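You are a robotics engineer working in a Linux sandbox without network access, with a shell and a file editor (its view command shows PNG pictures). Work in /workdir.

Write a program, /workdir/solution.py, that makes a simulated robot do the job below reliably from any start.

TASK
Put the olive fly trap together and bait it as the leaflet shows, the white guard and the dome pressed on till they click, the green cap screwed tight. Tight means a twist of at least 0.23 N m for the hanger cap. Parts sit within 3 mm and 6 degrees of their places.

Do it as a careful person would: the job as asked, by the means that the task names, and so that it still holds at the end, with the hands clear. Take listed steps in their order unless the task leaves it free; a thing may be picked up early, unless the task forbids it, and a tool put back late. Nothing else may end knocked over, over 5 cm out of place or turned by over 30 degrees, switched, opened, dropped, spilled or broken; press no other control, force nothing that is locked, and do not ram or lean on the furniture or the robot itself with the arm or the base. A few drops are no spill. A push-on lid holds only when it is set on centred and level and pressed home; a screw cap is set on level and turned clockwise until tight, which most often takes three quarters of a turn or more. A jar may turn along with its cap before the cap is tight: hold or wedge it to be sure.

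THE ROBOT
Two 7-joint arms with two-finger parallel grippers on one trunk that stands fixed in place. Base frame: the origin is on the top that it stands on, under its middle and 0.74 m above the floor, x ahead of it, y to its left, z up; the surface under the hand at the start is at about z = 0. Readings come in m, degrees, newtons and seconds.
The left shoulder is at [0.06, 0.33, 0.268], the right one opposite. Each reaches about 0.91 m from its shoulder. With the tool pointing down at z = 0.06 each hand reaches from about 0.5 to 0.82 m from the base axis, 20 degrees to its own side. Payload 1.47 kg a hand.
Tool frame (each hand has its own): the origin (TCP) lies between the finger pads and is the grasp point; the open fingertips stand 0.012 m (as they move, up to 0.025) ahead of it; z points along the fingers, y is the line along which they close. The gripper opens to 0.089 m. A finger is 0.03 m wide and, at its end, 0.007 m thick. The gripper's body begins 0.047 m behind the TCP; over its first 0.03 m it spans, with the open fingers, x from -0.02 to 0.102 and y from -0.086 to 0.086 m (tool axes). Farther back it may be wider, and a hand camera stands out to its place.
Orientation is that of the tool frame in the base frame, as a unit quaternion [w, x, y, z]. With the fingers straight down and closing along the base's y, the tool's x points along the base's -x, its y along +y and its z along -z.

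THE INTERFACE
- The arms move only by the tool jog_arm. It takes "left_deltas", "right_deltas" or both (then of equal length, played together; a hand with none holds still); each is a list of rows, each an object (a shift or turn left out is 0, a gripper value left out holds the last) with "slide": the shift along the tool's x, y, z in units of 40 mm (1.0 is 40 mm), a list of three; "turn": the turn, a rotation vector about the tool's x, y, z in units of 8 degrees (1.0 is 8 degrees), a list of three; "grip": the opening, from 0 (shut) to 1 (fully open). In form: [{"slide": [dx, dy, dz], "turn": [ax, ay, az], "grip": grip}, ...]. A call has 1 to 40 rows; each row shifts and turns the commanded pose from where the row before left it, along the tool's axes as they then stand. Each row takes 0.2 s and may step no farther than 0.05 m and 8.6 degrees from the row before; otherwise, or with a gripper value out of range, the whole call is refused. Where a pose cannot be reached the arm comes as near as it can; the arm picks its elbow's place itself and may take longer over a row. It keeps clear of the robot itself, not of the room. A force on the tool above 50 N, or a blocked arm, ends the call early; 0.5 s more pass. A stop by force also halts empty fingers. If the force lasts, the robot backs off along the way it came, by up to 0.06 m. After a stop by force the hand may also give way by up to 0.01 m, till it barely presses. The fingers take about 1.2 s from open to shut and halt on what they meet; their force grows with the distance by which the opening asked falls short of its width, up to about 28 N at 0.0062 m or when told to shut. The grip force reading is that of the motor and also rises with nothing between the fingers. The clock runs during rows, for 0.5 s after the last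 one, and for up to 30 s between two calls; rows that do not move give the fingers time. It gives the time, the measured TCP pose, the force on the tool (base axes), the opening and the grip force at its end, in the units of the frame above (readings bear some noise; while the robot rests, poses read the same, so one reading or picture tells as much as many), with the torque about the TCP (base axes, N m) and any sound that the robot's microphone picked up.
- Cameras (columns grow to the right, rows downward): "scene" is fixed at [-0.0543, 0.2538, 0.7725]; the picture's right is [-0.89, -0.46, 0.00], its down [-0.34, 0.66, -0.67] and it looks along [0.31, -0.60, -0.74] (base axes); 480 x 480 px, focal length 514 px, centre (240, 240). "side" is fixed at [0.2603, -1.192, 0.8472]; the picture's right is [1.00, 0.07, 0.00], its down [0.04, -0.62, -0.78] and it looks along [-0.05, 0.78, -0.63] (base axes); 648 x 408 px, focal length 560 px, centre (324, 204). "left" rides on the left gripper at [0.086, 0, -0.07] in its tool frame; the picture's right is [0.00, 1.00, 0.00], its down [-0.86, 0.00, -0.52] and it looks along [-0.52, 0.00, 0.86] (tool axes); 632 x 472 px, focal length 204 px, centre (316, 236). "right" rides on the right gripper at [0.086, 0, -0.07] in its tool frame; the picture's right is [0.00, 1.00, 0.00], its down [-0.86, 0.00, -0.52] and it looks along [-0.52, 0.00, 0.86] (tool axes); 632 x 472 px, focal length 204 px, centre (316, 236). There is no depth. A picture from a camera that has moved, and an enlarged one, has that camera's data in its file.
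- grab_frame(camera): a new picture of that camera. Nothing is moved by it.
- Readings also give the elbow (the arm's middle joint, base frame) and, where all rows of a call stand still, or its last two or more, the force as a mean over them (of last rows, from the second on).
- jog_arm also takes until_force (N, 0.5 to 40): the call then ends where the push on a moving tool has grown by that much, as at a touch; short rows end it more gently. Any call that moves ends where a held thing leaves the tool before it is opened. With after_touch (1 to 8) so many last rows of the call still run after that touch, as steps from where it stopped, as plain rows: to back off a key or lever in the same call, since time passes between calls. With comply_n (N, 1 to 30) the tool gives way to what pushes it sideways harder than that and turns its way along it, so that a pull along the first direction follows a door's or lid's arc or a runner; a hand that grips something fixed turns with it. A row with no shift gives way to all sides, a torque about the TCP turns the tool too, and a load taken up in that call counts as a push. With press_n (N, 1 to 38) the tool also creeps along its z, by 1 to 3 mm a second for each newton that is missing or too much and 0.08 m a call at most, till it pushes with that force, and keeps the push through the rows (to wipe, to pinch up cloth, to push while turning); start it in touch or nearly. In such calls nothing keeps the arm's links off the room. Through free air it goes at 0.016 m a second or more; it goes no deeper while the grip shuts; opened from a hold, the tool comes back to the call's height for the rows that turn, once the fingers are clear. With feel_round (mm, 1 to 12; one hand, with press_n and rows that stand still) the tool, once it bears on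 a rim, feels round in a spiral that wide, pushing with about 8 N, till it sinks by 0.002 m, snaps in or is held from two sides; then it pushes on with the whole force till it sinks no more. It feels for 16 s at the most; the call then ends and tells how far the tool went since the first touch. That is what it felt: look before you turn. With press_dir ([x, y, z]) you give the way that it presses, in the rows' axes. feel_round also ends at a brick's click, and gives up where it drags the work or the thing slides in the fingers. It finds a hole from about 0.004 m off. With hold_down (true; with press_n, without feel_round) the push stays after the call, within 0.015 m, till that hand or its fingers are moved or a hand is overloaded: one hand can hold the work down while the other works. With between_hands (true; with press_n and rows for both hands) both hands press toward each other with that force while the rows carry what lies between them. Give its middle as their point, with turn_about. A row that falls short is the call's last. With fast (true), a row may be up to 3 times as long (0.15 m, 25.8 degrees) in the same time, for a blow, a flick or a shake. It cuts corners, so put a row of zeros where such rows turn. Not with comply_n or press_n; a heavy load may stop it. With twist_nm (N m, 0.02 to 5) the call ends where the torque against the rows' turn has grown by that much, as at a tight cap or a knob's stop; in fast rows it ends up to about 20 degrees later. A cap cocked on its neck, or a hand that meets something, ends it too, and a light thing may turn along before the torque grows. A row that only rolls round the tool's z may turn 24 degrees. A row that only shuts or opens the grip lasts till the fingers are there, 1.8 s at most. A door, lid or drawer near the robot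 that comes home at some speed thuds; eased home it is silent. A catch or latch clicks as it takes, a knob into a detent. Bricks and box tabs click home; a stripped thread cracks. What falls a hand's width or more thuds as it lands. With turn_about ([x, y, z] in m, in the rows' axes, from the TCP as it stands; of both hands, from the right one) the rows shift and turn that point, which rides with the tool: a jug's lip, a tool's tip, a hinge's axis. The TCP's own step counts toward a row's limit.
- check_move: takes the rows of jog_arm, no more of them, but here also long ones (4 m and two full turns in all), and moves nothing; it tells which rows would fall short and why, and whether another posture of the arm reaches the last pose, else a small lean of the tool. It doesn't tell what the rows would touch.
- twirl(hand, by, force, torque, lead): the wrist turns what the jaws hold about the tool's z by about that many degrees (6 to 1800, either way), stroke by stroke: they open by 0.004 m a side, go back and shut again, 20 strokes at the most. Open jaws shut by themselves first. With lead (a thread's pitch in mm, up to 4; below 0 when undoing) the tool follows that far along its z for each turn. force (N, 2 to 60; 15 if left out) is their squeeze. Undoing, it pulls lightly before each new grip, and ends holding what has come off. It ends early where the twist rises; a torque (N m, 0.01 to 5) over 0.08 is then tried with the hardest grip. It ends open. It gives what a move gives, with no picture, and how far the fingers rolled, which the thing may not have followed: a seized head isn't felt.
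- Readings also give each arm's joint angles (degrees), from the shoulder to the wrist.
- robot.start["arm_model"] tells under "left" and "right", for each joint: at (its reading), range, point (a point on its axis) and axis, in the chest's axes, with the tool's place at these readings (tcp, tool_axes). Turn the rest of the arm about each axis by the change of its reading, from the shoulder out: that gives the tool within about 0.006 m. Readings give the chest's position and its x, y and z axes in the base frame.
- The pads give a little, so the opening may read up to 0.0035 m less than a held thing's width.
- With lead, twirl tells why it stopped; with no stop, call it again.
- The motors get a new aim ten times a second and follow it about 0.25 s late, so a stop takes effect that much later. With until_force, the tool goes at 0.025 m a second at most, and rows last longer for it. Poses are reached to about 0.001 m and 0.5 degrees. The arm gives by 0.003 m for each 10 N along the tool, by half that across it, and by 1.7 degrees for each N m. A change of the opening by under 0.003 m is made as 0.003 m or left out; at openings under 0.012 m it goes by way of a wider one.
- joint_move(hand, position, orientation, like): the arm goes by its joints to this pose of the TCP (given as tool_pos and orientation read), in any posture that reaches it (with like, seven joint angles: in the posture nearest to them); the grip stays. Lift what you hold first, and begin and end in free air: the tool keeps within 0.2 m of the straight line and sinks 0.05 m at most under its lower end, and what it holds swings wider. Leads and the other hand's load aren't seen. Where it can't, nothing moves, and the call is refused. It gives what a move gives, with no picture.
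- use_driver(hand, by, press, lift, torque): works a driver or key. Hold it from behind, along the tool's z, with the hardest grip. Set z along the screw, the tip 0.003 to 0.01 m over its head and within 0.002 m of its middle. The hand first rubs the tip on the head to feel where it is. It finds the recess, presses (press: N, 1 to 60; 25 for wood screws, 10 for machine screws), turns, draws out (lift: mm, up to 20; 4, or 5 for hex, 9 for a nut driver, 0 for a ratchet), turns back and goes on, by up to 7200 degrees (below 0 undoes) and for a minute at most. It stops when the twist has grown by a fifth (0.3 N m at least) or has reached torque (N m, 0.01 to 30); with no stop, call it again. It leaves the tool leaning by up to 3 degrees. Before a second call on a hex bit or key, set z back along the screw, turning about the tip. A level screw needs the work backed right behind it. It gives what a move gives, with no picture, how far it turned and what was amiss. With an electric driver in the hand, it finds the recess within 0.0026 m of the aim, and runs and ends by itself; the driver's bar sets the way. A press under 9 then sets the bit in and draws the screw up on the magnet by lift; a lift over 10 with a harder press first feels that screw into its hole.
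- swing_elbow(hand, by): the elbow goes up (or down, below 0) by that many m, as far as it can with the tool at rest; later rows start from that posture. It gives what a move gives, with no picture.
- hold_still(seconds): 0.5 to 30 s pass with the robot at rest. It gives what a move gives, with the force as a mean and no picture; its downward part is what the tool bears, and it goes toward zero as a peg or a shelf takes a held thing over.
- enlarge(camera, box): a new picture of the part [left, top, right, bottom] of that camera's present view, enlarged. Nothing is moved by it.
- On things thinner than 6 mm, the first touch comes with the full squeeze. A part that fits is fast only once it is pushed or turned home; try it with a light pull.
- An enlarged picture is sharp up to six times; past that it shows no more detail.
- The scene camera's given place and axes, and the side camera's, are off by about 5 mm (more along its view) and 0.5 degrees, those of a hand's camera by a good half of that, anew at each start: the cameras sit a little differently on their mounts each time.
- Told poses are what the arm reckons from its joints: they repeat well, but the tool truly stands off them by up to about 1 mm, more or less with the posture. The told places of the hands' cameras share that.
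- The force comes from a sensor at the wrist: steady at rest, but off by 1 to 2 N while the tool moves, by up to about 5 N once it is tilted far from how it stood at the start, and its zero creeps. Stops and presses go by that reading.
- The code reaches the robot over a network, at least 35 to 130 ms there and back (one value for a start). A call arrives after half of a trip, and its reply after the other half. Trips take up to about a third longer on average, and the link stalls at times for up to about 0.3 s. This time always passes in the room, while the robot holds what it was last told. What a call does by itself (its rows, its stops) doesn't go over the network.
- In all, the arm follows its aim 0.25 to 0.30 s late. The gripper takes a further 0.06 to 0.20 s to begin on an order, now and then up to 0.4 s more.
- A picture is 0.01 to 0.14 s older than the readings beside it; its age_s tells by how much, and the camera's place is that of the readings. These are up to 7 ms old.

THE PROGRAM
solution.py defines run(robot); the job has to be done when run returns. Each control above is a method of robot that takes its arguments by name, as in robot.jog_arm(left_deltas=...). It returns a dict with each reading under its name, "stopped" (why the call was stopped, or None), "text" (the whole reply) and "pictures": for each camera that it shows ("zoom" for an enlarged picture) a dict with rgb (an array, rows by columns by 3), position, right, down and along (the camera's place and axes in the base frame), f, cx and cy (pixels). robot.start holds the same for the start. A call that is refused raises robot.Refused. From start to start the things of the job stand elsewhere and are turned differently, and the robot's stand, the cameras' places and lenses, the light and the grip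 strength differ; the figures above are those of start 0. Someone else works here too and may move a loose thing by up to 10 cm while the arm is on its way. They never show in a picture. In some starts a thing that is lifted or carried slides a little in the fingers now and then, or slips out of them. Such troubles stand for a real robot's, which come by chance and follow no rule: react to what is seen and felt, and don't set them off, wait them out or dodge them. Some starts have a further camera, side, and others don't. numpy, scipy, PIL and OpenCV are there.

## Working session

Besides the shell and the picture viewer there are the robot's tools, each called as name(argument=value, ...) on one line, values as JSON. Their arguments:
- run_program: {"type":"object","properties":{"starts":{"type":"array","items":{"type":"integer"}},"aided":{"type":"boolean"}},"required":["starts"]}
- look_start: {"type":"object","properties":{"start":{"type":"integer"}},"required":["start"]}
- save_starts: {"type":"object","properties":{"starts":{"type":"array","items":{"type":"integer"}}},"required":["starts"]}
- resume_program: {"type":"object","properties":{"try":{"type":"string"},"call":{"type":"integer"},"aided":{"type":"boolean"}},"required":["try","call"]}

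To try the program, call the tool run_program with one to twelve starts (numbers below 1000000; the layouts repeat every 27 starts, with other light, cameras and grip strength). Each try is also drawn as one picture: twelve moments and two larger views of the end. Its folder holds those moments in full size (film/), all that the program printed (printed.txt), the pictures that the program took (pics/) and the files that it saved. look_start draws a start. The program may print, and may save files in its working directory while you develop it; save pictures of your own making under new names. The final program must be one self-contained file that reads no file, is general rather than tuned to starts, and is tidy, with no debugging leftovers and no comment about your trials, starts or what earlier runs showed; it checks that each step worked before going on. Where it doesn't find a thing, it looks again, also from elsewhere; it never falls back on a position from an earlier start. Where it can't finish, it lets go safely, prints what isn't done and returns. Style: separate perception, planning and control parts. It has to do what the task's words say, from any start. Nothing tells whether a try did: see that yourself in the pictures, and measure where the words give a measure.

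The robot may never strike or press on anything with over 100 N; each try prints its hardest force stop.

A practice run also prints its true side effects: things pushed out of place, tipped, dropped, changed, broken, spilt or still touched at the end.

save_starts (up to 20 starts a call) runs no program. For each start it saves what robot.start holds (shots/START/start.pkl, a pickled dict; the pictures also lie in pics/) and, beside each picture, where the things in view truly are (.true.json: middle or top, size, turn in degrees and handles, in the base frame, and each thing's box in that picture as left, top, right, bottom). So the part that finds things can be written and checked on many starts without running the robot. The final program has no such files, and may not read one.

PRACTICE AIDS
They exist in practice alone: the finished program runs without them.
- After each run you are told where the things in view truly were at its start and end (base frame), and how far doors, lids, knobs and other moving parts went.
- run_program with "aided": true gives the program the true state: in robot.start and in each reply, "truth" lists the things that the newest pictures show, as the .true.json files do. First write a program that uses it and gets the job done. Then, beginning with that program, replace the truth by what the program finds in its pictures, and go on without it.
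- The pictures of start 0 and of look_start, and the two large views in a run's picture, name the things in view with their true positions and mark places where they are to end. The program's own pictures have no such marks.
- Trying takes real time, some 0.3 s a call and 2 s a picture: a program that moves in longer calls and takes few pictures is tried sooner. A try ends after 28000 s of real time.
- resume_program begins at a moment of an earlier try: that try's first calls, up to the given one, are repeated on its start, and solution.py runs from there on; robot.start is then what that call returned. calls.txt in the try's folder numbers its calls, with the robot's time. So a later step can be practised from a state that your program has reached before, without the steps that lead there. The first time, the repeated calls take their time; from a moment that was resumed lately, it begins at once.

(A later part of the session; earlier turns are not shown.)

```bash
cd /workdir && cat src/d_planning.py
```

```text
# ======================================================================================
# Planning
# ======================================================================================

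Grasp = namedtuple("Grasp", "cost hand tool way_out width opening")  # way_out: the direction in which the hand backs off
Load = namedtuple("Load", "thing hold width")  # hold: the thing's frame in the tool frame

YAWS = np.arange(0.0, 360.0, 15.0)
WRIST_SPHERES = np.array([(0, 0, -0.19, 0.05), (0, 0, -0.25, 0.06)])
ROLL_LIMIT = 122.0
LEAN_RANGE = (-58.0, 40.0)
APPROACH = 0.07
SELF_MARGIN = 0.02
TRAVEL_HEIGHT = 0.20
TABLET_OFFSET = 0.0045


def penalty(room, least, plenty):
    """0 with plenty of room, rising to 1 at the least that will do, and infinite below that."""
    return np.where(room < least, np.inf, np.clip((plenty - room) / (plenty - least), 0, 1) ** 2)


def are_alike(grasp, other):
    return grasp.hand == other.hand and np.abs(grasp.tool - other.tool).max() < 0.3 and apart(grasp.tool, other.tool) < 0.015


def raised(frames, height):
    frames = np.array(frames)
    frames[..., 2, 3] += height
    return frames


def at_height(frame, z):
    return raised(frame, z - frame[2, 3])


def upright_lean(hold):
    """The lean of the tool at which a held thing stands upright."""
    return float(np.degrees(np.arctan2(-hold[0, 2], -hold[2, 2])))


def tool_for(hold, origin, yaw, lean):
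    """The tool pose that puts the origin of a held thing at `origin`."""
    axes = tool_axes(yaw, lean)
    return pose(origin - axes @ hold[:3, 3], axes)


def hold_of(thing, tool):
    """A thing's frame in the tool frame once the jaws have centred it."""
    seen = np.linalg.inv(tool) @ thing.frame
    axis = unit(seen[:3, 2] * [1, 0, 1])
    if thing.shape.reversible and axis[2] > 0:
        axis = -axis
    return pose(carry(seen, thing.shape.middle) * [1, 0, 1] - thing.shape.height / 2 * axis, axes_along(axis, seen[:3, 0]))


def follow_thing(tool, was, thing):
    """A tool pose at a thing, moved along with the thing from the frame where it was."""
    before = carry(was, thing.shape.middle)
    spin = wrap(heading(thing.frame[:3, 2]) - heading(was[:3, 2]), 180) if 45 < thing.tilt < 135 else 0.0
    return pose(thing.middle + turn(UP, spin) @ (tool[:3, 3] - before), turn(UP, spin) @ tool[:3, :3])


class Planner:
    """Chooses hands, grasps and ways that are in reach and keep clear of everything."""

    def __init__(self, arms, world):
        self.arms, self.world = arms, world
        self._robot = {}
        for hand, other in zip(HANDS, HANDS[::-1]):
            rest = self.lookouts(other)[0]
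            gripper = gripper_spheres(FULL_OPENING)
            gripper = gripper[gripper[:, 3] > 0.012]
            shunned = np.vstack([column_spheres(arms), np.column_stack([carry(rest, gripper[:, :3]), gripper[:, 3]]),
                                 np.column_stack([arms[other].link_centres(self.posture(other, rest))[0], arms[other].radii])])
            self._robot[hand] = np.vstack([mast_spheres(), shunned + [0, 0, 0, SELF_MARGIN]])

    def around(self, hand, bearing, radius, z, lean=0.0):
        """A tool pose at a bearing from the shoulder (positive: away from the other arm), its camera outward."""
        shoulder = self.arms[hand].shoulder
        bearing *= np.sign(shoulder[1])
        return pose([*(shoulder + radius * level_direction(bearing))[:2], z], tool_axes(bearing + 180, lean))

    def drawn_in(self, hand, tool):
        """A high pose at an easy distance from the shoulder, about on the way to this one."""
        shoulder = self.arms[hand].shoulder
        return self.around(hand, np.clip(heading(tool[:3, 3] - shoulder) * np.sign(shoulder[1]), -45, 70), 0.33, 0.35)

    def lookouts(self, hand):
        """Poses from which a hand's camera overlooks its half of the table. The first is its place of rest."""
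        return [self.around(hand, 70, 0.35, 0.35), self.around(hand, 5, 0.28, 0.35), self.around(hand, -50, 0.36, 0.35)]

    def further_lookouts(self, hand):
        """Poses for looking into the corners that the usual ones leave out."""
        return [self.around(hand, bearing, radius, 0.3, lean)
                for bearing, radius, lean in ((-75, 0.3, 10), (-25, 0.42, -15), (35, 0.42, -15), (95, 0.3, 10))]

    def posture(self, hand, tool):
        return self.arms[hand].upright_postures(tool[None])[0][0]

    # ---- how good a pose is ----

    @staticmethod
    def body(opening, load=None):
        """The hand, and what it holds, as spheres in the tool frame."""
        spheres = [gripper_spheres(opening), WRIST_SPHERES]
        if load:
            skin = carry(load.hold, load.thing.shape.skin)
            spheres.append(np.column_stack([skin, np.zeros(len(skin))]))
        return np.vstack(spheres)

    @staticmethod
    def _placed(tools, spheres):
        return np.einsum("nab,kb->nka", tools[:, :3, :3], spheres[:, :3]) + tools[:, None, :3, 3]

    def room(self, tools, spheres, skip=()):
        """The least distance of the spheres from the things on the table."""
        return (self.world.gap(self._placed(tools, spheres), skip, 0.08) - 1.1 * spheres[:, 3]).min(-1)

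    def headroom(self, tools, spheres):
        """The least distance of the spheres from the table."""
        return (self._placed(tools, spheres)[..., 2] - spheres[:, 3]).min(-1)

    def _self_gap(self, hand, postures, opening):
        """The least distance of the hand and the forearm from the rest of the robot."""
        arm = self.arms[hand]
        links, gripper = arm.link_centres(postures), gripper_spheres(opening)
        gripper = gripper[(gripper[:, 3] > 0.01) | (np.abs(gripper[:, 0]) > 0.01) & (gripper[:, 2] > gripper[:, 2].max() - 0.001)]
        outer = np.concatenate([links[:, -6:], self._placed(arm.tool_poses(postures), gripper)], axis=1)
        radii = np.concatenate([arm.radii[-6:], gripper[:, 3]])
        own = (np.linalg.norm(outer[:, :, None] - links[:, None, :6], axis=-1) - radii[:, None] - arm.radii[:6]).min(axis=(1, 2))
        return np.minimum(own, sphere_gap(outer, radii, self._robot[hand]))

    def strain(self, hand, tools, opening=0.05, roll_limit=ROLL_LIMIT):
        """How awkward each pose is for the arm; infinite where it cannot take it."""
        arm = self.arms[hand]
        postures, reached = arm.upright_postures(tools)
        roll = np.abs(postures[:, 6])
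        cost = (penalty(arm.slack(postures)[:, :6].min(axis=1), 2, 20) + penalty(postures[:, 3], 28, 60)
                + 2 * penalty(np.abs(postures[:, 5]), 12, 45)
                + 3 * penalty(170 - roll, 0, 105) + 3 * penalty(self._self_gap(hand, postures, opening), 0.002, 0.045))
        return np.where(reached & (roll < roll_limit), cost, np.inf)

    def _approach_cost(self, hand, tools, opening, skip, ways_out=UP, roll_limit=ROLL_LIMIT):
        """How good it is to come up to each pose in a straight line, with a free view. Where the hand has no room, the arm is not asked."""
        spheres = self.body(opening)
        stages = np.array([tools] * 3)
        stages[..., :3, 3] += np.multiply.outer([0, APPROACH / 2, APPROACH], np.broadcast_to(ways_out, (len(tools), 3)))
        room = np.min([self.room(stage, spheres, skip) for stage in stages], axis=0)
        cost = 3 * penalty(room, 0.002, 0.025) + penalty(self.headroom(tools, spheres[spheres[:, 3] > 0.01]), 0.003, 0.012)
        cost += ramp(-self.world.backdrop_gap(self._placed(tools, HAND_CAMERA[None])[:, 0] * [1, 1, 0]), -0.02, 0.02)
        for stage in stages[[0, 2]]:
            fit = np.isfinite(cost)
            if fit.any():
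                cost[fit] += self.strain(hand, stage[fit], opening, roll_limit) / 2
        return cost

    # ---- grasps ----

    def _grasps(self, thing, tools, width, extra, roll_limit=ROLL_LIMIT):
        """Those of the tool poses that will do as grasps, the best first. `extra` holds further costs for each hand."""
        grasps, tools = [], np.array(tools)
        skip = self.world.trap() if thing is self.world.base else [thing]
        leaning = tools[:, 2, 2] > -0.99
        for spare, slanted, awkward in ((0.018, False, 0.0), (0.018, True, 0.1), (0.008, False, 0.7), (0.008, True, 0.8)):
            opening, ways_out = width + spare, -tools[:, :3, 2] if slanted else np.tile(UP, (len(tools), 1))
            bulk = self.body(opening)[self.body(opening)[:, 3] > 0.01]
            free = (self.headroom(tools, self.body(width)) > 0.0002) & (self.room(tools, bulk) > 0.002) & (leaning | (not slanted))
            for hand in HANDS:
                fit = free & np.isfinite(extra[hand])
                if fit.any():
                    cost = self._approach_cost(hand, tools[fit], opening, skip, ways_out[fit], roll_limit) + extra[hand][fit] + awkward
                    grasps += [Grasp(c, hand, tool, way_out, width, opening)
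                               for c, tool, way_out in zip(cost, tools[fit], ways_out[fit]) if np.isfinite(c)]
        return sorted(grasps, key=lambda grasp: grasp.cost)

    @staticmethod
    def _seating_loads(thing):
        """The ways of holding a thing from above in which it can be put on its seat."""
        shape = thing.shape
        width = 2 * shape.grip_radius
        return [Load(thing, pose([offset, 0, shape.grip_height + fingertip_reach(width)], tool_axes(0)), width)
                for offset in ((TABLET_OFFSET, -TABLET_OFFSET) if shape is TABLET else (0.0,))]

    def _seating_cost(self, hand, load, seat):
        return min((cost for cost, _ in self.placings(hand, load, seat)), default=np.inf)

    def seating_costs(self, thing, seat):
        """For each hand, how hard it is to put a thing on its seat where the trap now stands."""
        return {hand: min(self._seating_cost(hand, load, seat) for load in self._seating_loads(thing)) for hand in HANDS}

    def seating_grasps(self, thing, seat):
        """Grasps from above with which the same hand can put an upright thing on its seat."""
        if thing.tilt > 20:
            return []
        loads = self._seating_loads(thing)
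        tools = [tool_for(load.hold, thing.frame[:3, 3], yaw, 0) for load in loads for yaw in YAWS]
        extra = {hand: np.repeat([self._seating_cost(hand, load, seat) for load in loads], len(YAWS)) for hand in HANDS}
        return self._grasps(thing, tools, loads[0].width, extra)

    def bowl_grasps(self, tablet):
        """Grasps for a tablet that has fallen into the base, where the fingers only just fit between the funnel and the wall."""
        centre, width = self.world.base.frame[:3, 3], 2 * TABLET.grip_radius
        bearing = heading(tablet.middle - centre)
        tips = BOWL_FLOOR + TABLET.grip_height if tablet.tilt < 20 else RING_HEIGHT + 0.002
        place = centre + (RING_SEAT - TABLET_OFFSET) * level_direction(bearing) + (tips + fingertip_reach(width)) * UP
        tools = np.array([pose(place, tool_axes(bearing + flip)) for flip in (0, 180)])
        return [Grasp(cost, hand, tool, UP, width, width + 0.007) for hand in HANDS
                for cost, tool in zip(self._approach_cost(hand, tools, width, [tablet] + self.world.trap(), roll_limit=160), tools)
                if np.isfinite(cost)]

    def staging_grasps(self, thing):
        """Grasps with which a thing can be put elsewhere on the table; those with which it can be stood up cost less."""
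        shape, lift = self.world.handle(thing)
        axis = thing.frame[:3, 2]
        if 20 < thing.tilt < 160:
            attitudes = [(heading(axis) + flip, lean) for flip in (0, 180) for lean in (-58, -50, -42, -30, -15, 0, 10, 20, 28, 34, 40)]
        elif thing is self.world.base:
            attitudes = [(yaw, lean) for yaw in YAWS for lean in (-10, 0, 10)]
        else:
            attitudes = [(yaw, lean) for yaw in YAWS for lean in (-50, -35, -20, 0, 20, 30, 40)]
        tools, costs = [], []
        for end in (1, -1) if shape.reversible and thing.tilt > 20 else (1,):
            point = thing.middle + end * (lift + shape.waist_height - thing.shape.height / 2) * axis
            for yaw, lean in attitudes:
                axes = tool_axes(yaw, lean)
                for cost, spot in self._pad_spots(shape, point, end * axis, axes, lift):
                    tools.append(pose(point - axes @ spot, axes))
                    costs.append(cost + abs(lean) / 60)
        if not tools:
            return []
        return self._grasps(thing, tools, 2 * shape.waist_radius, {hand: np.array(costs) for hand in HANDS}, 160)

    @staticmethod
    def _pad_spots(shape, point, axis, axes, lift):
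        """Where between the pads to have a point on a thing's axis, as (cost, place in the tool frame).

        The pads must stay off the table, now and once the thing has been turned upright. Besides the
        safest spot there is one nearer to the fingertips, for a thing that stands in a corner.
        """
        along = axes.T @ axis
        lean = float(np.degrees(np.arctan2(-along[0], -along[2])))
        final = np.clip(lean, *LEAN_RANGE)
        tip = fingertip_reach(2 * shape.waist_radius)
        spots = np.array([(x, 0, tip - depth) for x in np.arange(-0.011, 0.0111, 0.001) for depth in np.arange(0.003, 0.022, 0.001)])
        corners = np.array([(-0.016, 0, tip), (0.016, 0, tip)]) - spots[:, None]
        shoulder = lift + shape.grip_height if axis[2] > 0.9 and shape in (DOME, BASE) else lift + 0.0016
        cover = np.minimum(0.016 - np.abs(spots[:, 0]), tip - spots[:, 2])
        cost = np.where(point[2] + (corners @ axes[2]).min(axis=1) > shoulder, 2 * np.clip(1 - cover / 0.012, 0, 1) ** 2, np.inf)
        fall = np.maximum(0.0, 0.0015 - shape.waist_height - (corners @ tool_axes(0, final)[2]).min(axis=1))
        stands = (fall < (0.008 if shape.rights_from > 20 else 0.0005)) & shape.stays_up(1.2 * (lean - final))
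        cost += np.where(stands, 100 * fall + abs(lean - final) / 15, 4.0)
        reach = spots @ axes.T @ unit(axes[:, 2] * [1, 1, 0])
        return [(cost[i], spots[i]) for i in {np.argmin(cost), np.argmin(cost - 90 * reach)} if np.isfinite(cost[i])]

    # ---- where to put things ----

    def placings(self, hand, load, seat):
        """Tool poses that put a held thing on its seat, as (cost, pose), the best first."""
        shape, hold = load.thing.shape, load.hold
        lean = upright_lean(hold)
        origin = (self.world.base.frame @ seat)[:3, 3]
        tips = (np.linalg.inv(hold) @ [0, 0, fingertip_reach(load.width), 1])[:3]
        if abs(lean) > 10 or tips[2] < shape.grip_height - 0.005 or np.hypot(*tips[:2]) > 0.011:
            return []
        yaws = YAWS
        if shape is TABLET:
            offset = -(tool_axes(0, lean) @ (hold[:3, 3] - [0, 0, fingertip_reach(load.width)]))[0]
            if abs(abs(offset) - TABLET_OFFSET) > 0.0016 + 0.1 * (tips[2] - shape.grip_height) or abs(lean) > 6:
                return []
            yaws = [heading(origin - self.world.base.frame[:3, 3]) + (180 if offset > 0 else 0)]
        tools = np.array([tool_for(hold, origin, yaw, lean) for yaw in yaws])
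        cost = self._approach_cost(hand, tools, load.width + 0.01, [load.thing] + self.world.trap())
        return [(cost[i], tools[i]) for i in np.argsort(cost) if np.isfinite(cost[i])]

    def _free_spots(self, load, near, shunned):
        """Spots on the table with room for what is held, and their costs: nearness counts, and distance from the shunned places."""
        spots = np.array([(x, self.world.midline + y, 0.0) for x in np.arange(0.1, 0.52, 0.03) for y in np.arange(-0.45, 0.46, 0.03)])
        probes = spots + [0, 0, 0.02]
        free = np.minimum(self.world.gap(probes, within=0.2), sphere_gap(probes[:, None], 0.03, self.world.stand))
        cost = (2 * penalty(free - load.thing.shape.radius, 0.02, 0.075) + 3 * np.linalg.norm((spots - near)[:, :2], axis=1)
                + 2 * penalty(self.world.backdrop_gap(probes) - load.thing.shape.radius, 0.035, 0.11))
        for place in shunned:
            cost += 1.5 * np.exp(-(np.linalg.norm((spots - place)[:, :2], axis=1) / 0.06) ** 2)
        return spots[np.isfinite(cost)], cost[np.isfinite(cost)]

    def _handiness(self, hand, spots, spread):
        """How awkward it is for a hand to work straight down on each spot, and `spread` around it."""
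        shoulder = self.arms[hand].shoulder
        shifts = [spread * level_direction(bearing) for bearing in (0, 90, 180, 270)] if spread else [0.0]
        return np.max([self.strain(hand, np.array([pose(spot + shift + z * UP, tool_axes(heading(spot - shoulder) + 180)) for spot in spots]))
                       for shift in shifts for z in (0.04, 0.16)], axis=0)

    def set_downs(self, hand, load, lean, near, shunned, takers):
        """Tool poses that leave a held thing on a free spot of the table, as (cost, pose), the best first.

        From there one of the hands in `takers` must be able to take it from above if it stands,
        and some hand to stand it up if it lies.
        """
        stands = load.thing.shape.stays_up(upright_lean(load.hold) - lean)
        spots, cost = self._free_spots(load, near, shunned)
        if stands and len(spots):
            spread = 0.05 if load.thing is self.world.base else 0.0
            cost += 2 * np.min([self._handiness(taker, spots, spread) for taker in takers], axis=0)
        best = [i for i in np.argsort(cost)[:120] if np.isfinite(cost[i])]
        if not best:
            return []
        lowest = self.headroom(pose([0, 0, 0], tool_axes(0, lean))[None], self.body(load.width, load))[0]
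        tools = np.array([at_height(tool_for(load.hold, spots[i], yaw, lean), -lowest) for i in best for yaw in YAWS[::2]])
        cost = np.repeat(cost[best], len(YAWS[::2])) + self._approach_cost(hand, tools, load.width + 0.012, [], roll_limit=160)
        fit = np.flatnonzero(np.isfinite(cost))
        if not stands and len(fit):
            frames = tools[fit] @ load.hold
            next_tools = np.array([pose(frame[:3, 3] + 0.008 * UP, tool_axes(heading(frame[:3, 2]) + 180, 34)) for frame in frames])
            cost[fit] += 2 * np.min([self._approach_cost(taker, next_tools, load.width + 0.018, []) for taker in HANDS], axis=0)
        return [(cost[i], tools[i]) for i in np.argsort(cost) if np.isfinite(cost[i])]

    def viewpoints(self, hand, point, height, rolls=(0, 45, -45, 90, -90), back=0.0):
        """Poses with the fingers `height` above a point, or `back` beyond it as the camera sees it; the easiest first."""
        bearing = heading(point - self.arms[hand].shoulder)
        axes = [tool_axes(bearing + 180 + roll) for roll in rolls]
        tools = np.array([pose(point + height * UP - back * a[:, 0], a) for a in axes])
        cost = self.strain(hand, tools) + penalty(self.room(tools, self.body(FULL_OPENING)), 0.01, 0.03)
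        return [tools[i] for i in np.argsort(cost, kind="stable") if np.isfinite(cost[i])]

    def beside(self, hand, load, tool):
        """Poses next to one above the trap, from which the camera sees the base past the held dome."""
        shifts = [0.07 * (np.cos(a) * tool[:3, 0] + np.sin(a) * tool[:3, 1]) for a in np.radians([180, 140, -140, 100, -100])]
        tools = np.array([shifted(tool, shift * [1, 1, 0]) for shift in shifts])
        cost = self.strain(hand, tools) + penalty(self.room(tools, self.body(load.width, load)), 0.004, 0.01)
        return [tools[i] for i in np.argsort(cost + 0.1 * np.arange(len(cost))) if np.isfinite(cost[i])]

    def roll_range(self, hand, tool, joints):
        """How far the tool may be rolled over the trap: (back, on), clockwise from above counting as positive."""
        arm = self.arms[hand]
        middle = -joints[6] * np.sign(arm.axes[6] @ arm.tool[:3, 2])
        turns = np.arange(middle - 100, middle + 101, 10)
        tools = np.array([pose(tool[:3, 3], tool[:3, :3] @ turn(UP, degrees)) for degrees in turns])
        free = np.isfinite(self.strain(hand, tools, roll_limit=180)) & (self.room(tools, self.body(0.064), self.world.trap()) > 0.008)
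        blocked = turns[~free]
        return max([turns[0] - 10, *blocked[blocked < 0]]) + 10, min([turns[-1] + 10, *blocked[blocked > 0]]) - 10

    # ---- ways ----

    def sweep_is_free(self, hand, start, goal, opening):
        """Whether the empty hand keeps well clear of everything while the joints go evenly from one posture to another."""
        postures = np.linspace(start, goal, 25)
        tools, spheres = self.arms[hand].tool_poses(postures), self.body(opening)
        return (self.room(tools, spheres).min() > 0.025 and self.headroom(tools, spheres).min() > 0.06
                and self._self_gap(hand, postures, opening).min() > 0.002)

    def route(self, hand, start, goal, opening, load=None):
        """Tool poses from start to goal: round the shoulder, over whatever is in the way. None if there is no way.

        An empty hand travels high. A load is kept as low as it can be, so that a slip does no harm.
        """
        shoulder = self.arms[hand].shoulder
        first, last = (np.array([heading(tool[:3, 3] - shoulder), np.hypot(*(tool[:3, 3] - shoulder)[:2]),
                                 wrap(attitude(tool)[0] - heading(tool[:3, 3] - shoulder) - 180), attitude(tool)[1]])
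                       for tool in (start, goal))
        floor = 0.0 if load else TRAVEL_HEIGHT
        if apart(start, goal) < 0.03:
            floor = min(floor, max(start[2, 3], goal[2, 3]))
        outward = np.array([0, 1.0, 0, 0])
        detours = [[], [first + (0.38 - first[1]) * outward, last + (0.38 - last[1]) * outward],
                   [np.r_[last[:2], first[2:]]], [np.r_[first[:2], last[2:]]],
                   [first + (last[1] - first[1]) * outward], [last + (first[1] - last[1]) * outward],
                   [first + 0.07 * outward, last + 0.07 * outward], [first - 0.07 * outward, last - 0.07 * outward]]
        for corners in detours:
            steps = [first]
            for corner in [*corners, last]:
                swing, stretch, roll, bow = np.abs(corner - steps[-1])
                count = max(np.hypot(stretch, np.radians(swing) * corner[1]) / 0.02, (roll + swing) / 10, bow / 10, 1)
                steps += list(np.linspace(steps[-1], corner, int(np.ceil(count)) + 1)[1:])
            tools = np.array([pose([*(shoulder + radius * level_direction(bearing))[:2], 0], tool_axes(bearing + 180 + spin, lean))
                              for bearing, radius, spin, lean in steps])
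            spheres = self.body(opening, load)
            tools[:, 2, 3] = self._heights(tools, spheres, floor, start[2, 3], goal[2, 3])
            gaps = np.minimum(self.room(tools, spheres), sphere_gap(self._placed(tools, spheres), spheres[:, 3], self.world.stand))
            if gaps[1:].min() > 0.002 and np.isfinite(self.strain(hand, tools[1:], opening, 175)).all():
                return [*tools, goal]
        return None

    def _heights(self, tools, spheres, floor, start, goal):
        """Heights for a row of tool poses that clear all things: one rise and one fall, neither too steep."""
        heights = np.arange(max(floor, 0.02), 0.44, 0.012)
        room = np.array([self.room(raised(tools, z), spheres) for z in heights])
        cramped = room < np.minimum(0.018, room.max(axis=0) - 0.001)
        needed = np.maximum(np.maximum(0.025 - self.headroom(tools, spheres), floor), (cramped * (heights[:, None] + 0.012)).max(axis=0))
        needed = ndimage.maximum_filter1d(needed, 3)
        needed[[0, -1]] = np.maximum(needed[[0, -1]], [start, goal])
        needed = np.minimum(np.maximum.accumulate(needed), np.maximum.accumulate(needed[::-1])[::-1])
        index = np.arange(len(needed))
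        return (needed - 0.03 * np.abs(index - index[:, None])).max(axis=1)
```

```bash
cd /workdir && cat src/e_control.py src/f_job.py | head -330
```

```text
# ======================================================================================
# Control
# ======================================================================================

class Control:
    """Moves the arms, and tells what they feel and hear."""

    def __init__(self, robot):
        self.robot, self.reading = robot, robot.start
        self.held = dict.fromkeys(HANDS)
        self.aims = {hand: self.tool(hand) for hand in HANDS}
        self.clicks = 0

    def tool(self, hand):
        w, x, y, z = self.reading[f"{hand}_orientation"]
        return pose(self.reading[f"{hand}_tool_pos"], Rotation.from_quat([x, y, z, w]).as_matrix())

    def opening(self, hand):
        return self.reading[f"{hand}_width"]

    def joints(self, hand):
        return np.array(self.reading[f"{hand}_joint angles"])

    def twist(self, hand):
        return self.reading[f"{hand}_ft_torque"][2]

    def _note(self, hand, reading, aim=None, feeling=False):
        """Takes in a reply. True if the call ended at the touch that it was feeling for.

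        Rows count from the commanded pose, which the arm follows only to within its play: so that
        pose is kept here, and taken from the readings only when the robot has changed it.
        """
        self.reading = reading
        kept = aim is not None and not reading.get("stopped") and np.abs((aim - self.tool(hand)) * [0.1, 0.1, 0.1, 1]).max() < 0.0018
        self.aims[hand] = aim if kept else self.tool(hand)
        self.clicks += any(sound in str(reading.get("heard", "")) for sound in ("snap", "click"))
        stopped = reading.get("stopped") or ""
        if self.held[hand] and ("left the tool" in stopped or self.opening(hand) < self.held[hand] - 0.006):
            self.held[hand] = None
            raise Setback("it slipped out of the fingers")
        if stopped and not feeling:
            raise Setback(f"the arm {stopped}")
        if any("out of reach" in key for key in reading):
            raise Setback("the arm fell short")
        return bool(stopped)

    def _jog(self, hand, rows, aim=None, **options):
        try:
            reading = self.robot.jog_arm(**{f"{hand}_deltas": rows}, **options)
        except self.robot.Refused as refusal:
            raise Setback(f"a move was refused: {refusal}") from refusal
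        return self._note(hand, reading, aim, "until_force" in options or "twist_nm" in options)

    @staticmethod
    def _row(start, goal):
        step = np.linalg.inv(start) @ goal
        return {"slide": (step[:3, 3] / 0.04).tolist(), "turn": (Rotation.from_matrix(step[:3, :3]).as_rotvec(degrees=True) / 8).tolist()}

    @staticmethod
    def _pace_out(start, path, stride):
        """Poses along a path, about a stride or a matching turn apart."""
        corners = [start, *path]
        turns = [Rotation.from_matrix(a[:3, :3].T @ b[:3, :3]).as_rotvec() for a, b in zip(corners, path)]
        legs = [max(np.linalg.norm(b[:3, 3] - a[:3, 3]) / stride, np.degrees(np.linalg.norm(spin)) / 7, 1e-6)
                for a, b, spin in zip(corners, path, turns)]
        marks = np.concatenate([[0], np.cumsum(legs)])
        poses = []
        for mark in np.linspace(0, marks[-1], int(np.ceil(marks[-1])) + 1)[1:]:
            i = min(np.searchsorted(marks, mark), len(legs)) - 1
            share, a, b = (mark - marks[i]) / legs[i], corners[i], path[i]
            poses.append(pose(a[:3, 3] + share * (b[:3, 3] - a[:3, 3]), a[:3, :3] @ Rotation.from_rotvec(share * turns[i]).as_matrix()))
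        return poses

    def can_follow(self, hand, path):
        """Whether the robot itself finds every pose of a path in reach."""
        poses = [self.aims[hand]] + self._pace_out(self.aims[hand], path, 0.02)
        poses = [poses[i] for i in np.linspace(0, len(poses) - 1, min(len(poses), 41)).round().astype(int)]
        try:
            reply = self.robot.check_move(**{f"{hand}_deltas": [self._row(a, b) for a, b in zip(poses, poses[1:])]})
        except self.robot.Refused:
            return False
        return not any("fall short" in key for key in reply)

    def follow(self, hand, path, stride=0.022, **options):
        """Moves along a path, a stride at a time. True if it ended early at a touch that was asked for."""
        poses = self._pace_out(self.aims[hand], path, stride)
        for first in range(0, len(poses), 40):
            part = poses[first:first + 40]
            if self._jog(hand, [self._row(a, b) for a, b in zip([self.aims[hand]] + part, part)], part[-1], **options):
                return True
        return False

    def rise(self, hand, height, stride=0.015):
        self.follow(hand, [raised(self.aims[hand], height)], stride)

    def feel_down(self, hand, goal, force=4.0, stride=0.002):
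        """Moves slowly to a pose. True if it met something on the way."""
        return self.follow(hand, [goal], stride, until_force=force)

    def take_posture(self, hand, tool, posture):
        """Goes to a pose by the joints. False if the robot finds no way there."""
        x, y, z, w = Rotation.from_matrix(tool[:3, :3]).as_quat().tolist()
        try:
            reading = self.robot.joint_move(hand=hand, position=tool[:3, 3].tolist(), orientation=[w, x, y, z], like=posture.tolist())
        except self.robot.Refused:
            return False
        self._note(hand, reading, tool)
        return True

    def open(self, hand, opening):
        self.held[hand] = None
        self._jog(hand, [{"grip": float(min(1.0, opening / FULL_OPENING))}], self.aims[hand])

    def shut(self, hand, width):
        """Shuts the fingers. True if they hold something of about this width."""
        self._jog(hand, [{"grip": 0.0}], self.aims[hand])
        if abs(self.opening(hand) - width) < 0.003:
            self.held[hand] = self.opening(hand)
        return self.held[hand] is not None

    def press_till_click(self, hand):
        """Pushes down, harder each time, till something clicks. True if it did."""
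        clicks = self.clicks
        for force in (20, 28, 35, 40):
            self.feel_down(hand, raised(self.tool(hand), -0.03), force, 0.0015)
            if self.clicks > clicks:
                return True
        return False

    def roll(self, hand, degrees, step, **options):
        """Turns the tool about its axis; clockwise from above is positive. True if a twist ended it."""
        count = int(np.ceil(abs(degrees) / step))
        return self._jog(hand, [{"turn": [0.0, 0.0, degrees / count / 8]}] * count, **options)

    def bear(self, hand, force, degrees=0.0):
        """Pushes down with a force, turns clockwise and rests, so that the twist can be read."""
        rows = [{"turn": [0.0, 0.0, degrees / 16]}] * 2 + [{}] * 3 if degrees else [{}] * 8
        self._jog(hand, rows, press_n=force)


# ======================================================================================
# The job
# ======================================================================================

TRIES = 16
TIGHT, TIGHT_ENOUGH = 0.33, 0.27
NUDGES = [(0, 0), (0, 0), (0.8, 0), (-0.8, 0), (0, 0.8), (0, -0.8), (1.6, 0), (-1.6, 0)]


class Step:
    """A part and its seat, which lies `across` from the middle of the base.

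    The heights are those of the part's lower end over the table: where it meets what takes it (entry), where
    the hand aims to leave it (aim), the highest at which it has found its way in (accept), and its last (home).
    """

    def __init__(self, thing, across, entry, aim, accept, home):
        self.thing, self.shape, self.seat = thing, thing.shape, pose([across, 0.0, home], np.eye(3))
        self.entry, self.aim, self.accept, self.home = entry, aim, accept, home
        self.fastened = self.shape not in (GUARD, DOME, CAP)
        self.tried, self.returns = [], 0


class Job:
    """The steps of the leaflet, each checked before the next."""

    def __init__(self, robot):
        start = robot.start
        chest = pose(start["chest position"], np.array(start["chest axes"]).T)
        arms = {hand: Arm(start["arm_model"][hand], chest) for hand in HANDS}
        self.world = world = World(np.vstack([mast_spheres(), column_spheres(arms)]))
        self.control = Control(robot)
        self.planner = Planner(arms, world)
        self.eyes = Eyes(robot, self.control, arms, world)
        self.hand = self.load = None
        self.steps = [Step(world.tablets[0], RING_SEAT, 0.010, 0.002, 0.0083, BOWL_FLOOR),
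                      Step(world.tablets[1], -RING_SEAT, 0.010, 0.002, 0.0083, BOWL_FLOOR),
                      Step(world.guard, 0.0, 0.042, 0.030, 0.0375, 0.033),
                      Step(world.dome, 0.0, 0.042, 0.027, 0.0345, 0.030),
                      Step(world.cage, 0.0, 0.138, 0.101, 0.112, 0.104),
                      Step(world.lure, 0.0, 0.151, 0.120, 0.135, 0.108),
                      Step(world.cap, 0.0, 0.141, 0.128, 0.1345, 0.126)]

    @property
    def step(self):
        return self.steps[0]

    @property
    def tool(self):
        return self.control.tool(self.hand)

    def run(self):
        try:
            self.retry("looking the table over", self.survey)
            while self.steps:
                self.retry(self.step.shape.name, self.mount)
                self.steps.pop(0)
        except Trouble as trouble:
            print(f"Stopped: {trouble}. Not done: {', '.join(step.shape.name for step in self.steps)}.")
        self.withdraw()
        if not self.steps:
            print("The trap is put together and baited.")

    def retry(self, name, action):
        """Repeats an action till it reports that it is done."""
        for _ in range(TRIES):
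            try:
                if action():
                    return
            except Setback as setback:
                print(f"{name}: {setback}")
                self.regain()
        raise Trouble(f"{name} did not work out")

    def mount(self):
        """One go at the present step. False if something only got to a better place on the table."""
        step = self.step
        if step.thing.seat is not None:
            self.come_back()
            if step.fastened:
                return True
        elif not self.bring():
            return False
        if step.shape is CAP:
            self.screw_tight()
        if self.load:
            self.let_go(0.0045 if step.shape is TABLET else 0.012)
        if not step.fastened:
            self.press_home()
        self.control.follow(self.hand, [at_height(self.tool, step.home + step.shape.top + 0.055)], 0.012)
        if not self.eyes.sits(self.hand, step.thing, 0.003):
            raise Setback("it does not show in its place")
        return True

    # ---- getting about ----

    def way_to(self, goal, then=(), opening=None):
        """A route to a pose that the robot can follow, as well as the poses after it; or None."""
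        path = self.planner.route(self.hand, self.tool, goal, opening or self.control.opening(self.hand), self.load)
        return path if path and self.control.can_follow(self.hand, [*path, *then]) else None

    def travel(self, goal):
        """Takes a route to a pose. False if there is none."""
        path = self.way_to(goal)
        if path:
            self.control.follow(self.hand, path)
        return bool(path)

    def swing(self, goal):
        """Goes to a pose by the joints, which brings the elbow on top. False if the way is not free."""
        hand, control = self.hand, self.control
        posture = self.planner.posture(hand, goal)
        return (self.planner.sweep_is_free(hand, control.joints(hand), posture, control.opening(hand))
                and control.take_posture(hand, goal, posture))

    def leap(self, goal):
        """Swings the empty hand to a high pose if that takes quite another posture, by way of easier poses if need be."""
        hand, control = self.hand, self.control
        posture = self.planner.posture(hand, goal)
        alike = np.abs(control.joints(hand) - posture)[:3].max() < 20
        if self.load or alike or not self.planner.sweep_is_free(hand, posture, posture, control.opening(hand)):
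            return False
        self.lift_to(max(TRAVEL_HEIGHT, goal[2, 3] - 0.1))
        for way_point in (self.planner.drawn_in(hand, self.tool), self.planner.drawn_in(hand, goal)):
            if self.swing(goal):
                return True
            if not self.swing(way_point) and self.travel(way_point):
                self.swing(way_point)
        return self.swing(goal)

    def reach(self, goal):
        """Goes to a pose one way or the other. False if there is no way."""
        return self.leap(goal) or self.travel(goal)

    def rest(self):
        if self.hand:
            goal = self.planner.lookouts(self.hand)[0]
            if not self.reach(goal):
                self.lift_to(0.33)
                if not self.control.take_posture(self.hand, goal, self.planner.posture(self.hand, goal)):
                    raise Setback("the arm finds no way back")
            self.leap(goal)
            self.hand = None

    def use(self, hand):
        """One hand works at a time, while the other rests."""
        if hand != self.hand:
            self.rest()
            self.hand = hand

    def lift_to(self, z):
        for goal in (z, (z + self.tool[2, 3]) / 2):
            if goal > self.tool[2, 3] + 0.002 and self.control.can_follow(self.hand, [at_height(self.tool, goal)]):
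                self.control.rise(self.hand, goal - self.tool[2, 3])
                return

    def back_off(self):
        """Draws the empty hand away from the table: along its fingers where it can, then straight up."""
        path = [shifted(self.tool, -APPROACH * self.tool[:3, 2])]
        if self.tool[2, 3] < TRAVEL_HEIGHT - 0.05 and self.planner.route(self.hand, path[0], raised(path[0], 0.01), 0.05):
            if self.control.can_follow(self.hand, path):
                self.control.follow(self.hand, path, 0.015)
        self.lift_to(max(TRAVEL_HEIGHT, self.world.trap_top() + 0.05))

    def regain(self):
        """After a setback: notes what was lost, and gets the hand into free air."""
        if self.hand is None:
            return
        try:
            if self.load and self.load.thing.seat is not None:
                self.let_go(0.008)
            elif self.load and not self.control.held[self.hand]:
                self.world.lose(self.load.thing, self.tool[:3, 3])
                self.load = None
            if self.load:
                self.control.rise(self.hand, 0.015)
            else:
                self.back_off()
        except Setback as setback:
            print(f"backing off: {setback}")

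    def withdraw(self):
        """Puts down what is held and takes the hands clear."""
        for _ in range(4):
            try:
                if self.load:
                    self.set_down()
                self.rest()
```

```bash
cd /workdir && cat src/e_control.py src/f_job.py | tail -n +331
```

```text
                return
            except Setback as setback:
                print(f"withdrawing: {setback}")
                self.regain()

    # ---- looking ----

    def survey(self):
        """Takes both arms to their places of rest, and from there has each look over its half of the table."""
        for self.hand in HANDS:
            self.lift_to(0.35)
        self.hand = None
        waiting = sorted(HANDS, key=lambda hand: -abs(self.control.tool(hand)[1, 3]))
        for hand in waiting * 2:
            goal = self.planner.lookouts(hand)[0]
            if hand in waiting and self.control.take_posture(hand, goal, self.planner.posture(hand, goal)):
                waiting.remove(hand)
        if waiting:
            raise Setback("the arms find no way to their places of rest")
        shots = []
        for hand in HANDS:
            self.use(hand)
            self.control.open(hand, FULL_OPENING)
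            shots += [self.eyes.shoot(hand) for lookout in self.planner.lookouts(hand) if self.reach(lookout)]
        self.eyes.take_stock(shots)
        return True

    def missing(self):
        return [thing for thing in self.world.loose() if thing.frame is None and not (self.load and thing is self.load.thing)]

    def find_missing(self):
        """Looks from one place after another till it is known where all parts are."""
        for hand in [self.hand] if self.load else sorted(HANDS, key=lambda hand: hand != self.hand):
            if not self.missing():
                return
            self.use(hand)
            self.lift_to(0.27)
            places = [thing.last_place * [1, 1, 0] for thing in self.missing() if thing.last_place is not None]
            near = [tool for place in places for tool in self.planner.viewpoints(hand, place, 0.27, back=0.03)[:3]]
            for lookout in near + self.planner.lookouts(hand)[::-1] + self.planner.further_lookouts(hand):
                if self.missing() and self.reach(lookout):
                    self.eyes.glance(hand, self.load)
        for thing in (self.world.base, self.step.thing):
            if thing in self.missing():
                raise Setback(f"the {thing.shape.name} is nowhere to be seen")

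    # ---- taking and leaving things ----

    def bring(self):
        """Takes a part and puts it on its seat. False if something only got to a better place on the table."""
        step = self.step
        if not self.load or self.world.base in self.missing():
            self.find_missing()
        if not self.load:
            self.take_something()
        if self.load.thing is step.thing and self.insert():
            self.world.mount(step.thing, step.seat)
            return True
        self.set_down()
        return False

    def trap_stands_badly(self):
        """Whether the trap had better be moved before the next steps. That is easiest while the base is bare."""
        moves = sum(thing is self.world.base for thing, _ in self.step.tried)
        bare = len(self.world.trap()) == 1
        cost = max(min(self.planner.seating_costs(step.thing, step.seat).values()) for step in self.steps[:1 + bare])
        return cost > (1.2 if bare else 4.0) + 2 * moves or len(self.step.tried) > 6 and not moves

    def take_something(self):
        """Picks up the step's part; or the trap, if that stands badly; or what keeps the hands from the part."""
        part = self.step.thing
        for thing in [self.world.base] * self.trap_stands_badly() + [part] + self.world.neighbours(part):
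            for grasp in self.grasps_for(thing):
                path = self.way_to_grasp(grasp)
                if path:
                    return self.pick(thing, grasp, path)
        raise Setback("no hand can take it where it is")

    def grasps_for(self, thing):
        """Grasps in the order in which to try them: first those that lead straight to the seat, last those like ones tried before."""
        step, planner = self.step, self.planner

        def ranked(grasps, count):
            before = [grasp for tried, grasp in step.tried if tried is thing]
            grasps = sorted((grasp._replace(cost=grasp.cost + 0.8 * sum(are_alike(grasp, other) for other in before)) for grasp in grasps),
                            key=lambda grasp: grasp.cost)[:count]
            return sorted(grasps, key=lambda grasp: (grasp.cost // 2, grasp.hand != grasps[0].hand))

        if thing.shape is TABLET and self.world.in_bowl(thing, thing.middle):
            yield from ranked(planner.bowl_grasps(thing), 4)
            return
        if thing is step.thing:
            yield from ranked([grasp for grasp in planner.seating_grasps(thing, step.seat) if grasp.cost < 3.0 + len(step.tried)], 12)
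        yield from ranked(planner.staging_grasps(thing), 60)

    def way_to_grasp(self, grasp):
        """Gets the hand ready, and returns its route to a pose above the grasp; None if the robot cannot carry the grasp out."""
        self.use(grasp.hand)
        entry = shifted(grasp.tool, APPROACH * grasp.way_out)
        above = at_height(entry, max(TRAVEL_HEIGHT, entry[2, 3]))
        self.leap(above)
        return self.way_to(above, [entry, grasp.tool], grasp.opening) or self.way_to(entry, [grasp.tool], grasp.opening)

    def pick(self, thing, grasp, path):
        """Comes up to a thing, looking again on the way, and grips it."""
        hand, control, was = self.hand, self.control, thing.frame
        control.open(hand, grasp.opening)
        control.follow(hand, path)
        if self.eyes.glance(hand):
            raise Setback("things are not where they were")
        self.step.tried.append((thing, grasp))
        clear = max(0.035, (thing.middle[2] + thing.shape.top / 2 + 0.04 - grasp.tool[2, 3]) / grasp.way_out[2])
        entry, hover = (shifted(grasp.tool, length * grasp.way_out) for length in (APPROACH, min(clear, APPROACH)))
        control.follow(hand, [follow_thing(tool, was, thing) for tool in (entry, hover)])
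        if self.eyes.watch(hand, thing):
            raise Setback("it is not where it was")
        control.follow(hand, [follow_thing(shifted(hover, -0.005 * grasp.way_out), was, thing)])
        if control.feel_down(hand, follow_thing(grasp.tool, was, thing), stride=0.004):
            raise Setback("the fingers met something")
        self.eyes.refine(hand, thing)
        goal = follow_thing(grasp.tool, was, thing)
        if np.linalg.norm(goal[:3, 3] - self.tool[:3, 3]) > 0.0008:
            control.follow(hand, [goal])
        if not control.shut(hand, grasp.width):
            control.open(hand, max(grasp.opening, control.opening(hand) + 0.008))
            raise Setback("the fingers did not close on it as they should")
        self.load = Load(thing, hold_of(thing, self.tool), grasp.width)
        self.world.place(thing, None)

    def let_go(self, spare):
        """Opens the fingers. A part that is on the trap has told by its place in the hand where the trap is."""
        load, base = self.load, self.world.base
        if load.thing.seat is not None:
            self.world.place(base, shifted(base.frame, (self.tool @ load.hold - load.thing.frame)[:3, 3] * [1, 1, 0]))
        self.load = None
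        self.control.open(self.hand, load.width + spare)

    def review_load(self):
        self.load = self.load._replace(hold=self.eyes.hold(self.hand, self.load))

    def choose_set_down(self):
        """A pose that leaves what is held on the table, upright if that can be done, and the route to just above it."""
        load, step = self.load, self.step
        takers = HANDS
        if load.thing is step.thing and self.world.base.frame is not None:
            takers = [hand for hand, cost in self.planner.seating_costs(step.thing, step.seat).items() if cost < 3] or HANDS
        grasps = [grasp for thing, grasp in step.tried if thing is load.thing]
        upright = float(np.clip(upright_lean(load.hold), *LEAN_RANGE))
        leans = [upright] * load.thing.shape.stays_up(upright - upright_lean(load.hold)) + [attitude(grasps[-1].tool)[1]]
        for lean in leans:
            spots = self.planner.set_downs(self.hand, load, lean, self.tool[:3, 3], [grasp.tool[:3, 3] for grasp in grasps], takers)
            for _, tool in spots[:90:3]:
                path = self.way_to(raised(tool, 0.015), [tool])
                if path:
                    return tool, path
        raise Setback("there is no spot to put it down on")

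    def set_down(self):
        """Leaves what is held on a free spot of the table."""
        hand, thing = self.hand, self.load.thing
        tool, path = self.choose_set_down()
        self.control.follow(hand, path)
        self.review_load()
        yaw, lean = attitude(tool)
        if abs(upright_lean(self.load.hold) - lean) < 25:
            lean = np.clip(upright_lean(self.load.hold), LEAN_RANGE[0] - 2, LEAN_RANGE[1] + 2)
        self.control.follow(hand, [pose(self.tool[:3, 3], tool_axes(yaw, lean))])
        self.control.feel_down(hand, raised(self.tool, -0.03))
        self.world.place(thing, thing.shape.settled(self.tool @ self.load.hold))
        self.let_go(0.012)
        self.back_off()

    # ---- putting things together ----

    def line_up(self):
        """Brings what is held over its seat, and returns the pose that would seat it; None if that cannot be done."""
        hand, step, planner = self.hand, self.step, self.planner
        above = self.world.trap_top() + 0.012 - step.home
        for _ in range(4):
            placings = [tool for _, tool in planner.placings(hand, self.load, step.seat)[:8]]
            tool = next((tool for tool in placings if self.way_to(raised(tool, above), [tool])), None)
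            if tool is None:
                return None
            stops = planner.beside(hand, self.load, raised(tool, above)) if step.shape is DOME else [raised(tool, above)]
            if not any(map(self.reach, stops)):
                return None
            self.review_load()
            if not self.eyes.watch(hand, self.world.base, self.load):
                yaw = attitude(tool)[0]
                tool = min((tool for _, tool in planner.placings(hand, self.load, step.seat)),
                           key=lambda tool: abs(wrap(attitude(tool)[0] - yaw)), default=None)
                if tool is not None:
                    self.control.follow(hand, [raised(tool, above)], 0.012)
                return tool
            if self.world.base.frame is None:
                break
        raise Setback("the trap is not where it was")

    def insert(self):
        """Lowers what is held into its seat, feeling for the way in. False if that does not work the way it is held."""
        hand, step = self.hand, self.step
        for nudge in NUDGES:
            tool = self.line_up()
            if tool is None:
                return False
            tool = shifted(tool, tool[:3, :2] @ nudge * [0.001, 0.001, 0])
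            for height, stride in ((step.entry + 0.006, 0.004), (step.entry + 0.002, 0.002), (step.aim, 0.002)):
                if self.control.feel_down(hand, raised(tool, height - step.home), stride=stride):
                    break
            if (self.tool @ self.load.hold)[2, 3] < step.accept:
                return True
            self.control.rise(hand, 0.01)
        return False

    def come_back(self):
        """Returns to the trap after a setback, from another side each time, and makes sure that the part is still on it."""
        step, world = self.step, self.world
        self.find_missing()
        costs = self.planner.seating_costs(step.thing, step.seat)
        self.use(min(HANDS, key=lambda hand: costs[hand]))
        self.control.open(self.hand, 0.065)
        step.returns += 1
        lookouts = self.planner.viewpoints(self.hand, world.base.frame[:3, 3], world.trap_top() + 0.08)
        if not any(map(self.reach, lookouts[step.returns % 3:] + lookouts)):
            raise Setback("there is no way back to the trap")
        if self.eyes.watch(self.hand, world.base):
            raise Setback("the trap is not where it was")
        stuck = not step.fastened and step.shape is not CAP and step.returns % 3 == 0
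        if stuck or not self.eyes.sits(self.hand, step.thing, 0.003 if step.fastened else 0.008):
            step.thing.seat, step.fastened = None, step.shape not in (GUARD, DOME, CAP)
            self.eyes.watch(self.hand, step.thing)
            raise Setback("it has to be put on again")

    def press_home(self):
        """Presses the part on the trap down with the fingertips, till it clicks."""
        hand, step, opening = self.hand, self.step, 0.025
        top = step.home + step.shape.height + fingertip_reach(opening)
        goal = pose([*step.thing.frame[:2, 3], top], tool_axes(attitude(self.tool)[0]))
        self.control.follow(hand, [at_height(self.tool, top + 0.014)], 0.012)
        self.control.open(hand, opening)
        self.control.follow(hand, [raised(goal, 0.01)])
        if not self.control.feel_down(hand, raised(goal, -0.004), force=3) or self.tool[2, 3] > top + 0.006:
            raise Setback("it does not lie ready to be pressed")
        step.fastened = self.control.press_till_click(hand)
        if not step.fastened:
            raise Setback("it did not click")

    def grip_cap(self, z):
        """Grips the cap on the trap anew, turned back as far as there is room, with the TCP at this height."""
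        hand, cap, width = self.hand, self.step.thing, 2 * CAP.grip_radius
        if self.load:
            self.let_go(0.011)
        goal = pose([*cap.frame[:2, 3], z], tool_axes(attitude(self.tool)[0]))
        self.control.follow(hand, [at_height(goal, max(z, self.tool[2, 3]) + 0.006)])
        self.control.roll(hand, self.planner.roll_range(hand, goal, self.control.joints(hand))[0] - 0.01, 22)
        self.control.feel_down(hand, pose(goal[:3, 3], tool_axes(attitude(self.tool)[0])), stride=0.004)
        if not self.control.shut(hand, width):
            self.control.open(hand, width + 0.012)
            raise Setback("the cap is not between the fingers")
        self.load = Load(cap, pose([0, 0, self.tool[2, 3] - self.step.home], tool_axes(0)), width)

    def screw_tight(self):
        """Runs the cap down its thread, then tightens it with the palm on its loop, which keeps the trap from turning along."""
        hand, step, control = self.hand, self.step, self.control
        for _ in range(8):
            stroke = self.planner.roll_range(hand, self.tool, control.joints(hand))[1] if self.load else 0.0
            if stroke > 10 and control.roll(hand, stroke, 16, press_n=11, twist_nm=0.11):
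                break
            self.grip_cap(step.home + CAP.grip_height + 0.003 + fingertip_reach(2 * CAP.grip_radius))
        palm_on_loop = step.home + CAP.top - PALM_DEPTH
        for force in (30, 36, 36):
            self.grip_cap(palm_on_loop + 0.001)
            control.bear(hand, force)
            slack, twists = control.twist(hand), []
            while len(twists) < 2 or len(twists) < 10 and min(twists[-2:]) < TIGHT:
                control.bear(hand, force, 5.0)
                twists.append(control.twist(hand) - max(slack, 0.0))
            step.fastened = np.mean(twists[-2:]) > TIGHT_ENOUGH and self.tool[2, 3] < palm_on_loop + 0.002
            if step.fastened:
                print(f"The cap took a twist of {np.mean(twists[-2:]):.2f} N m.")
                return
        raise Setback("it is not down and tight")


def run(robot):
    Job(robot).run()
```

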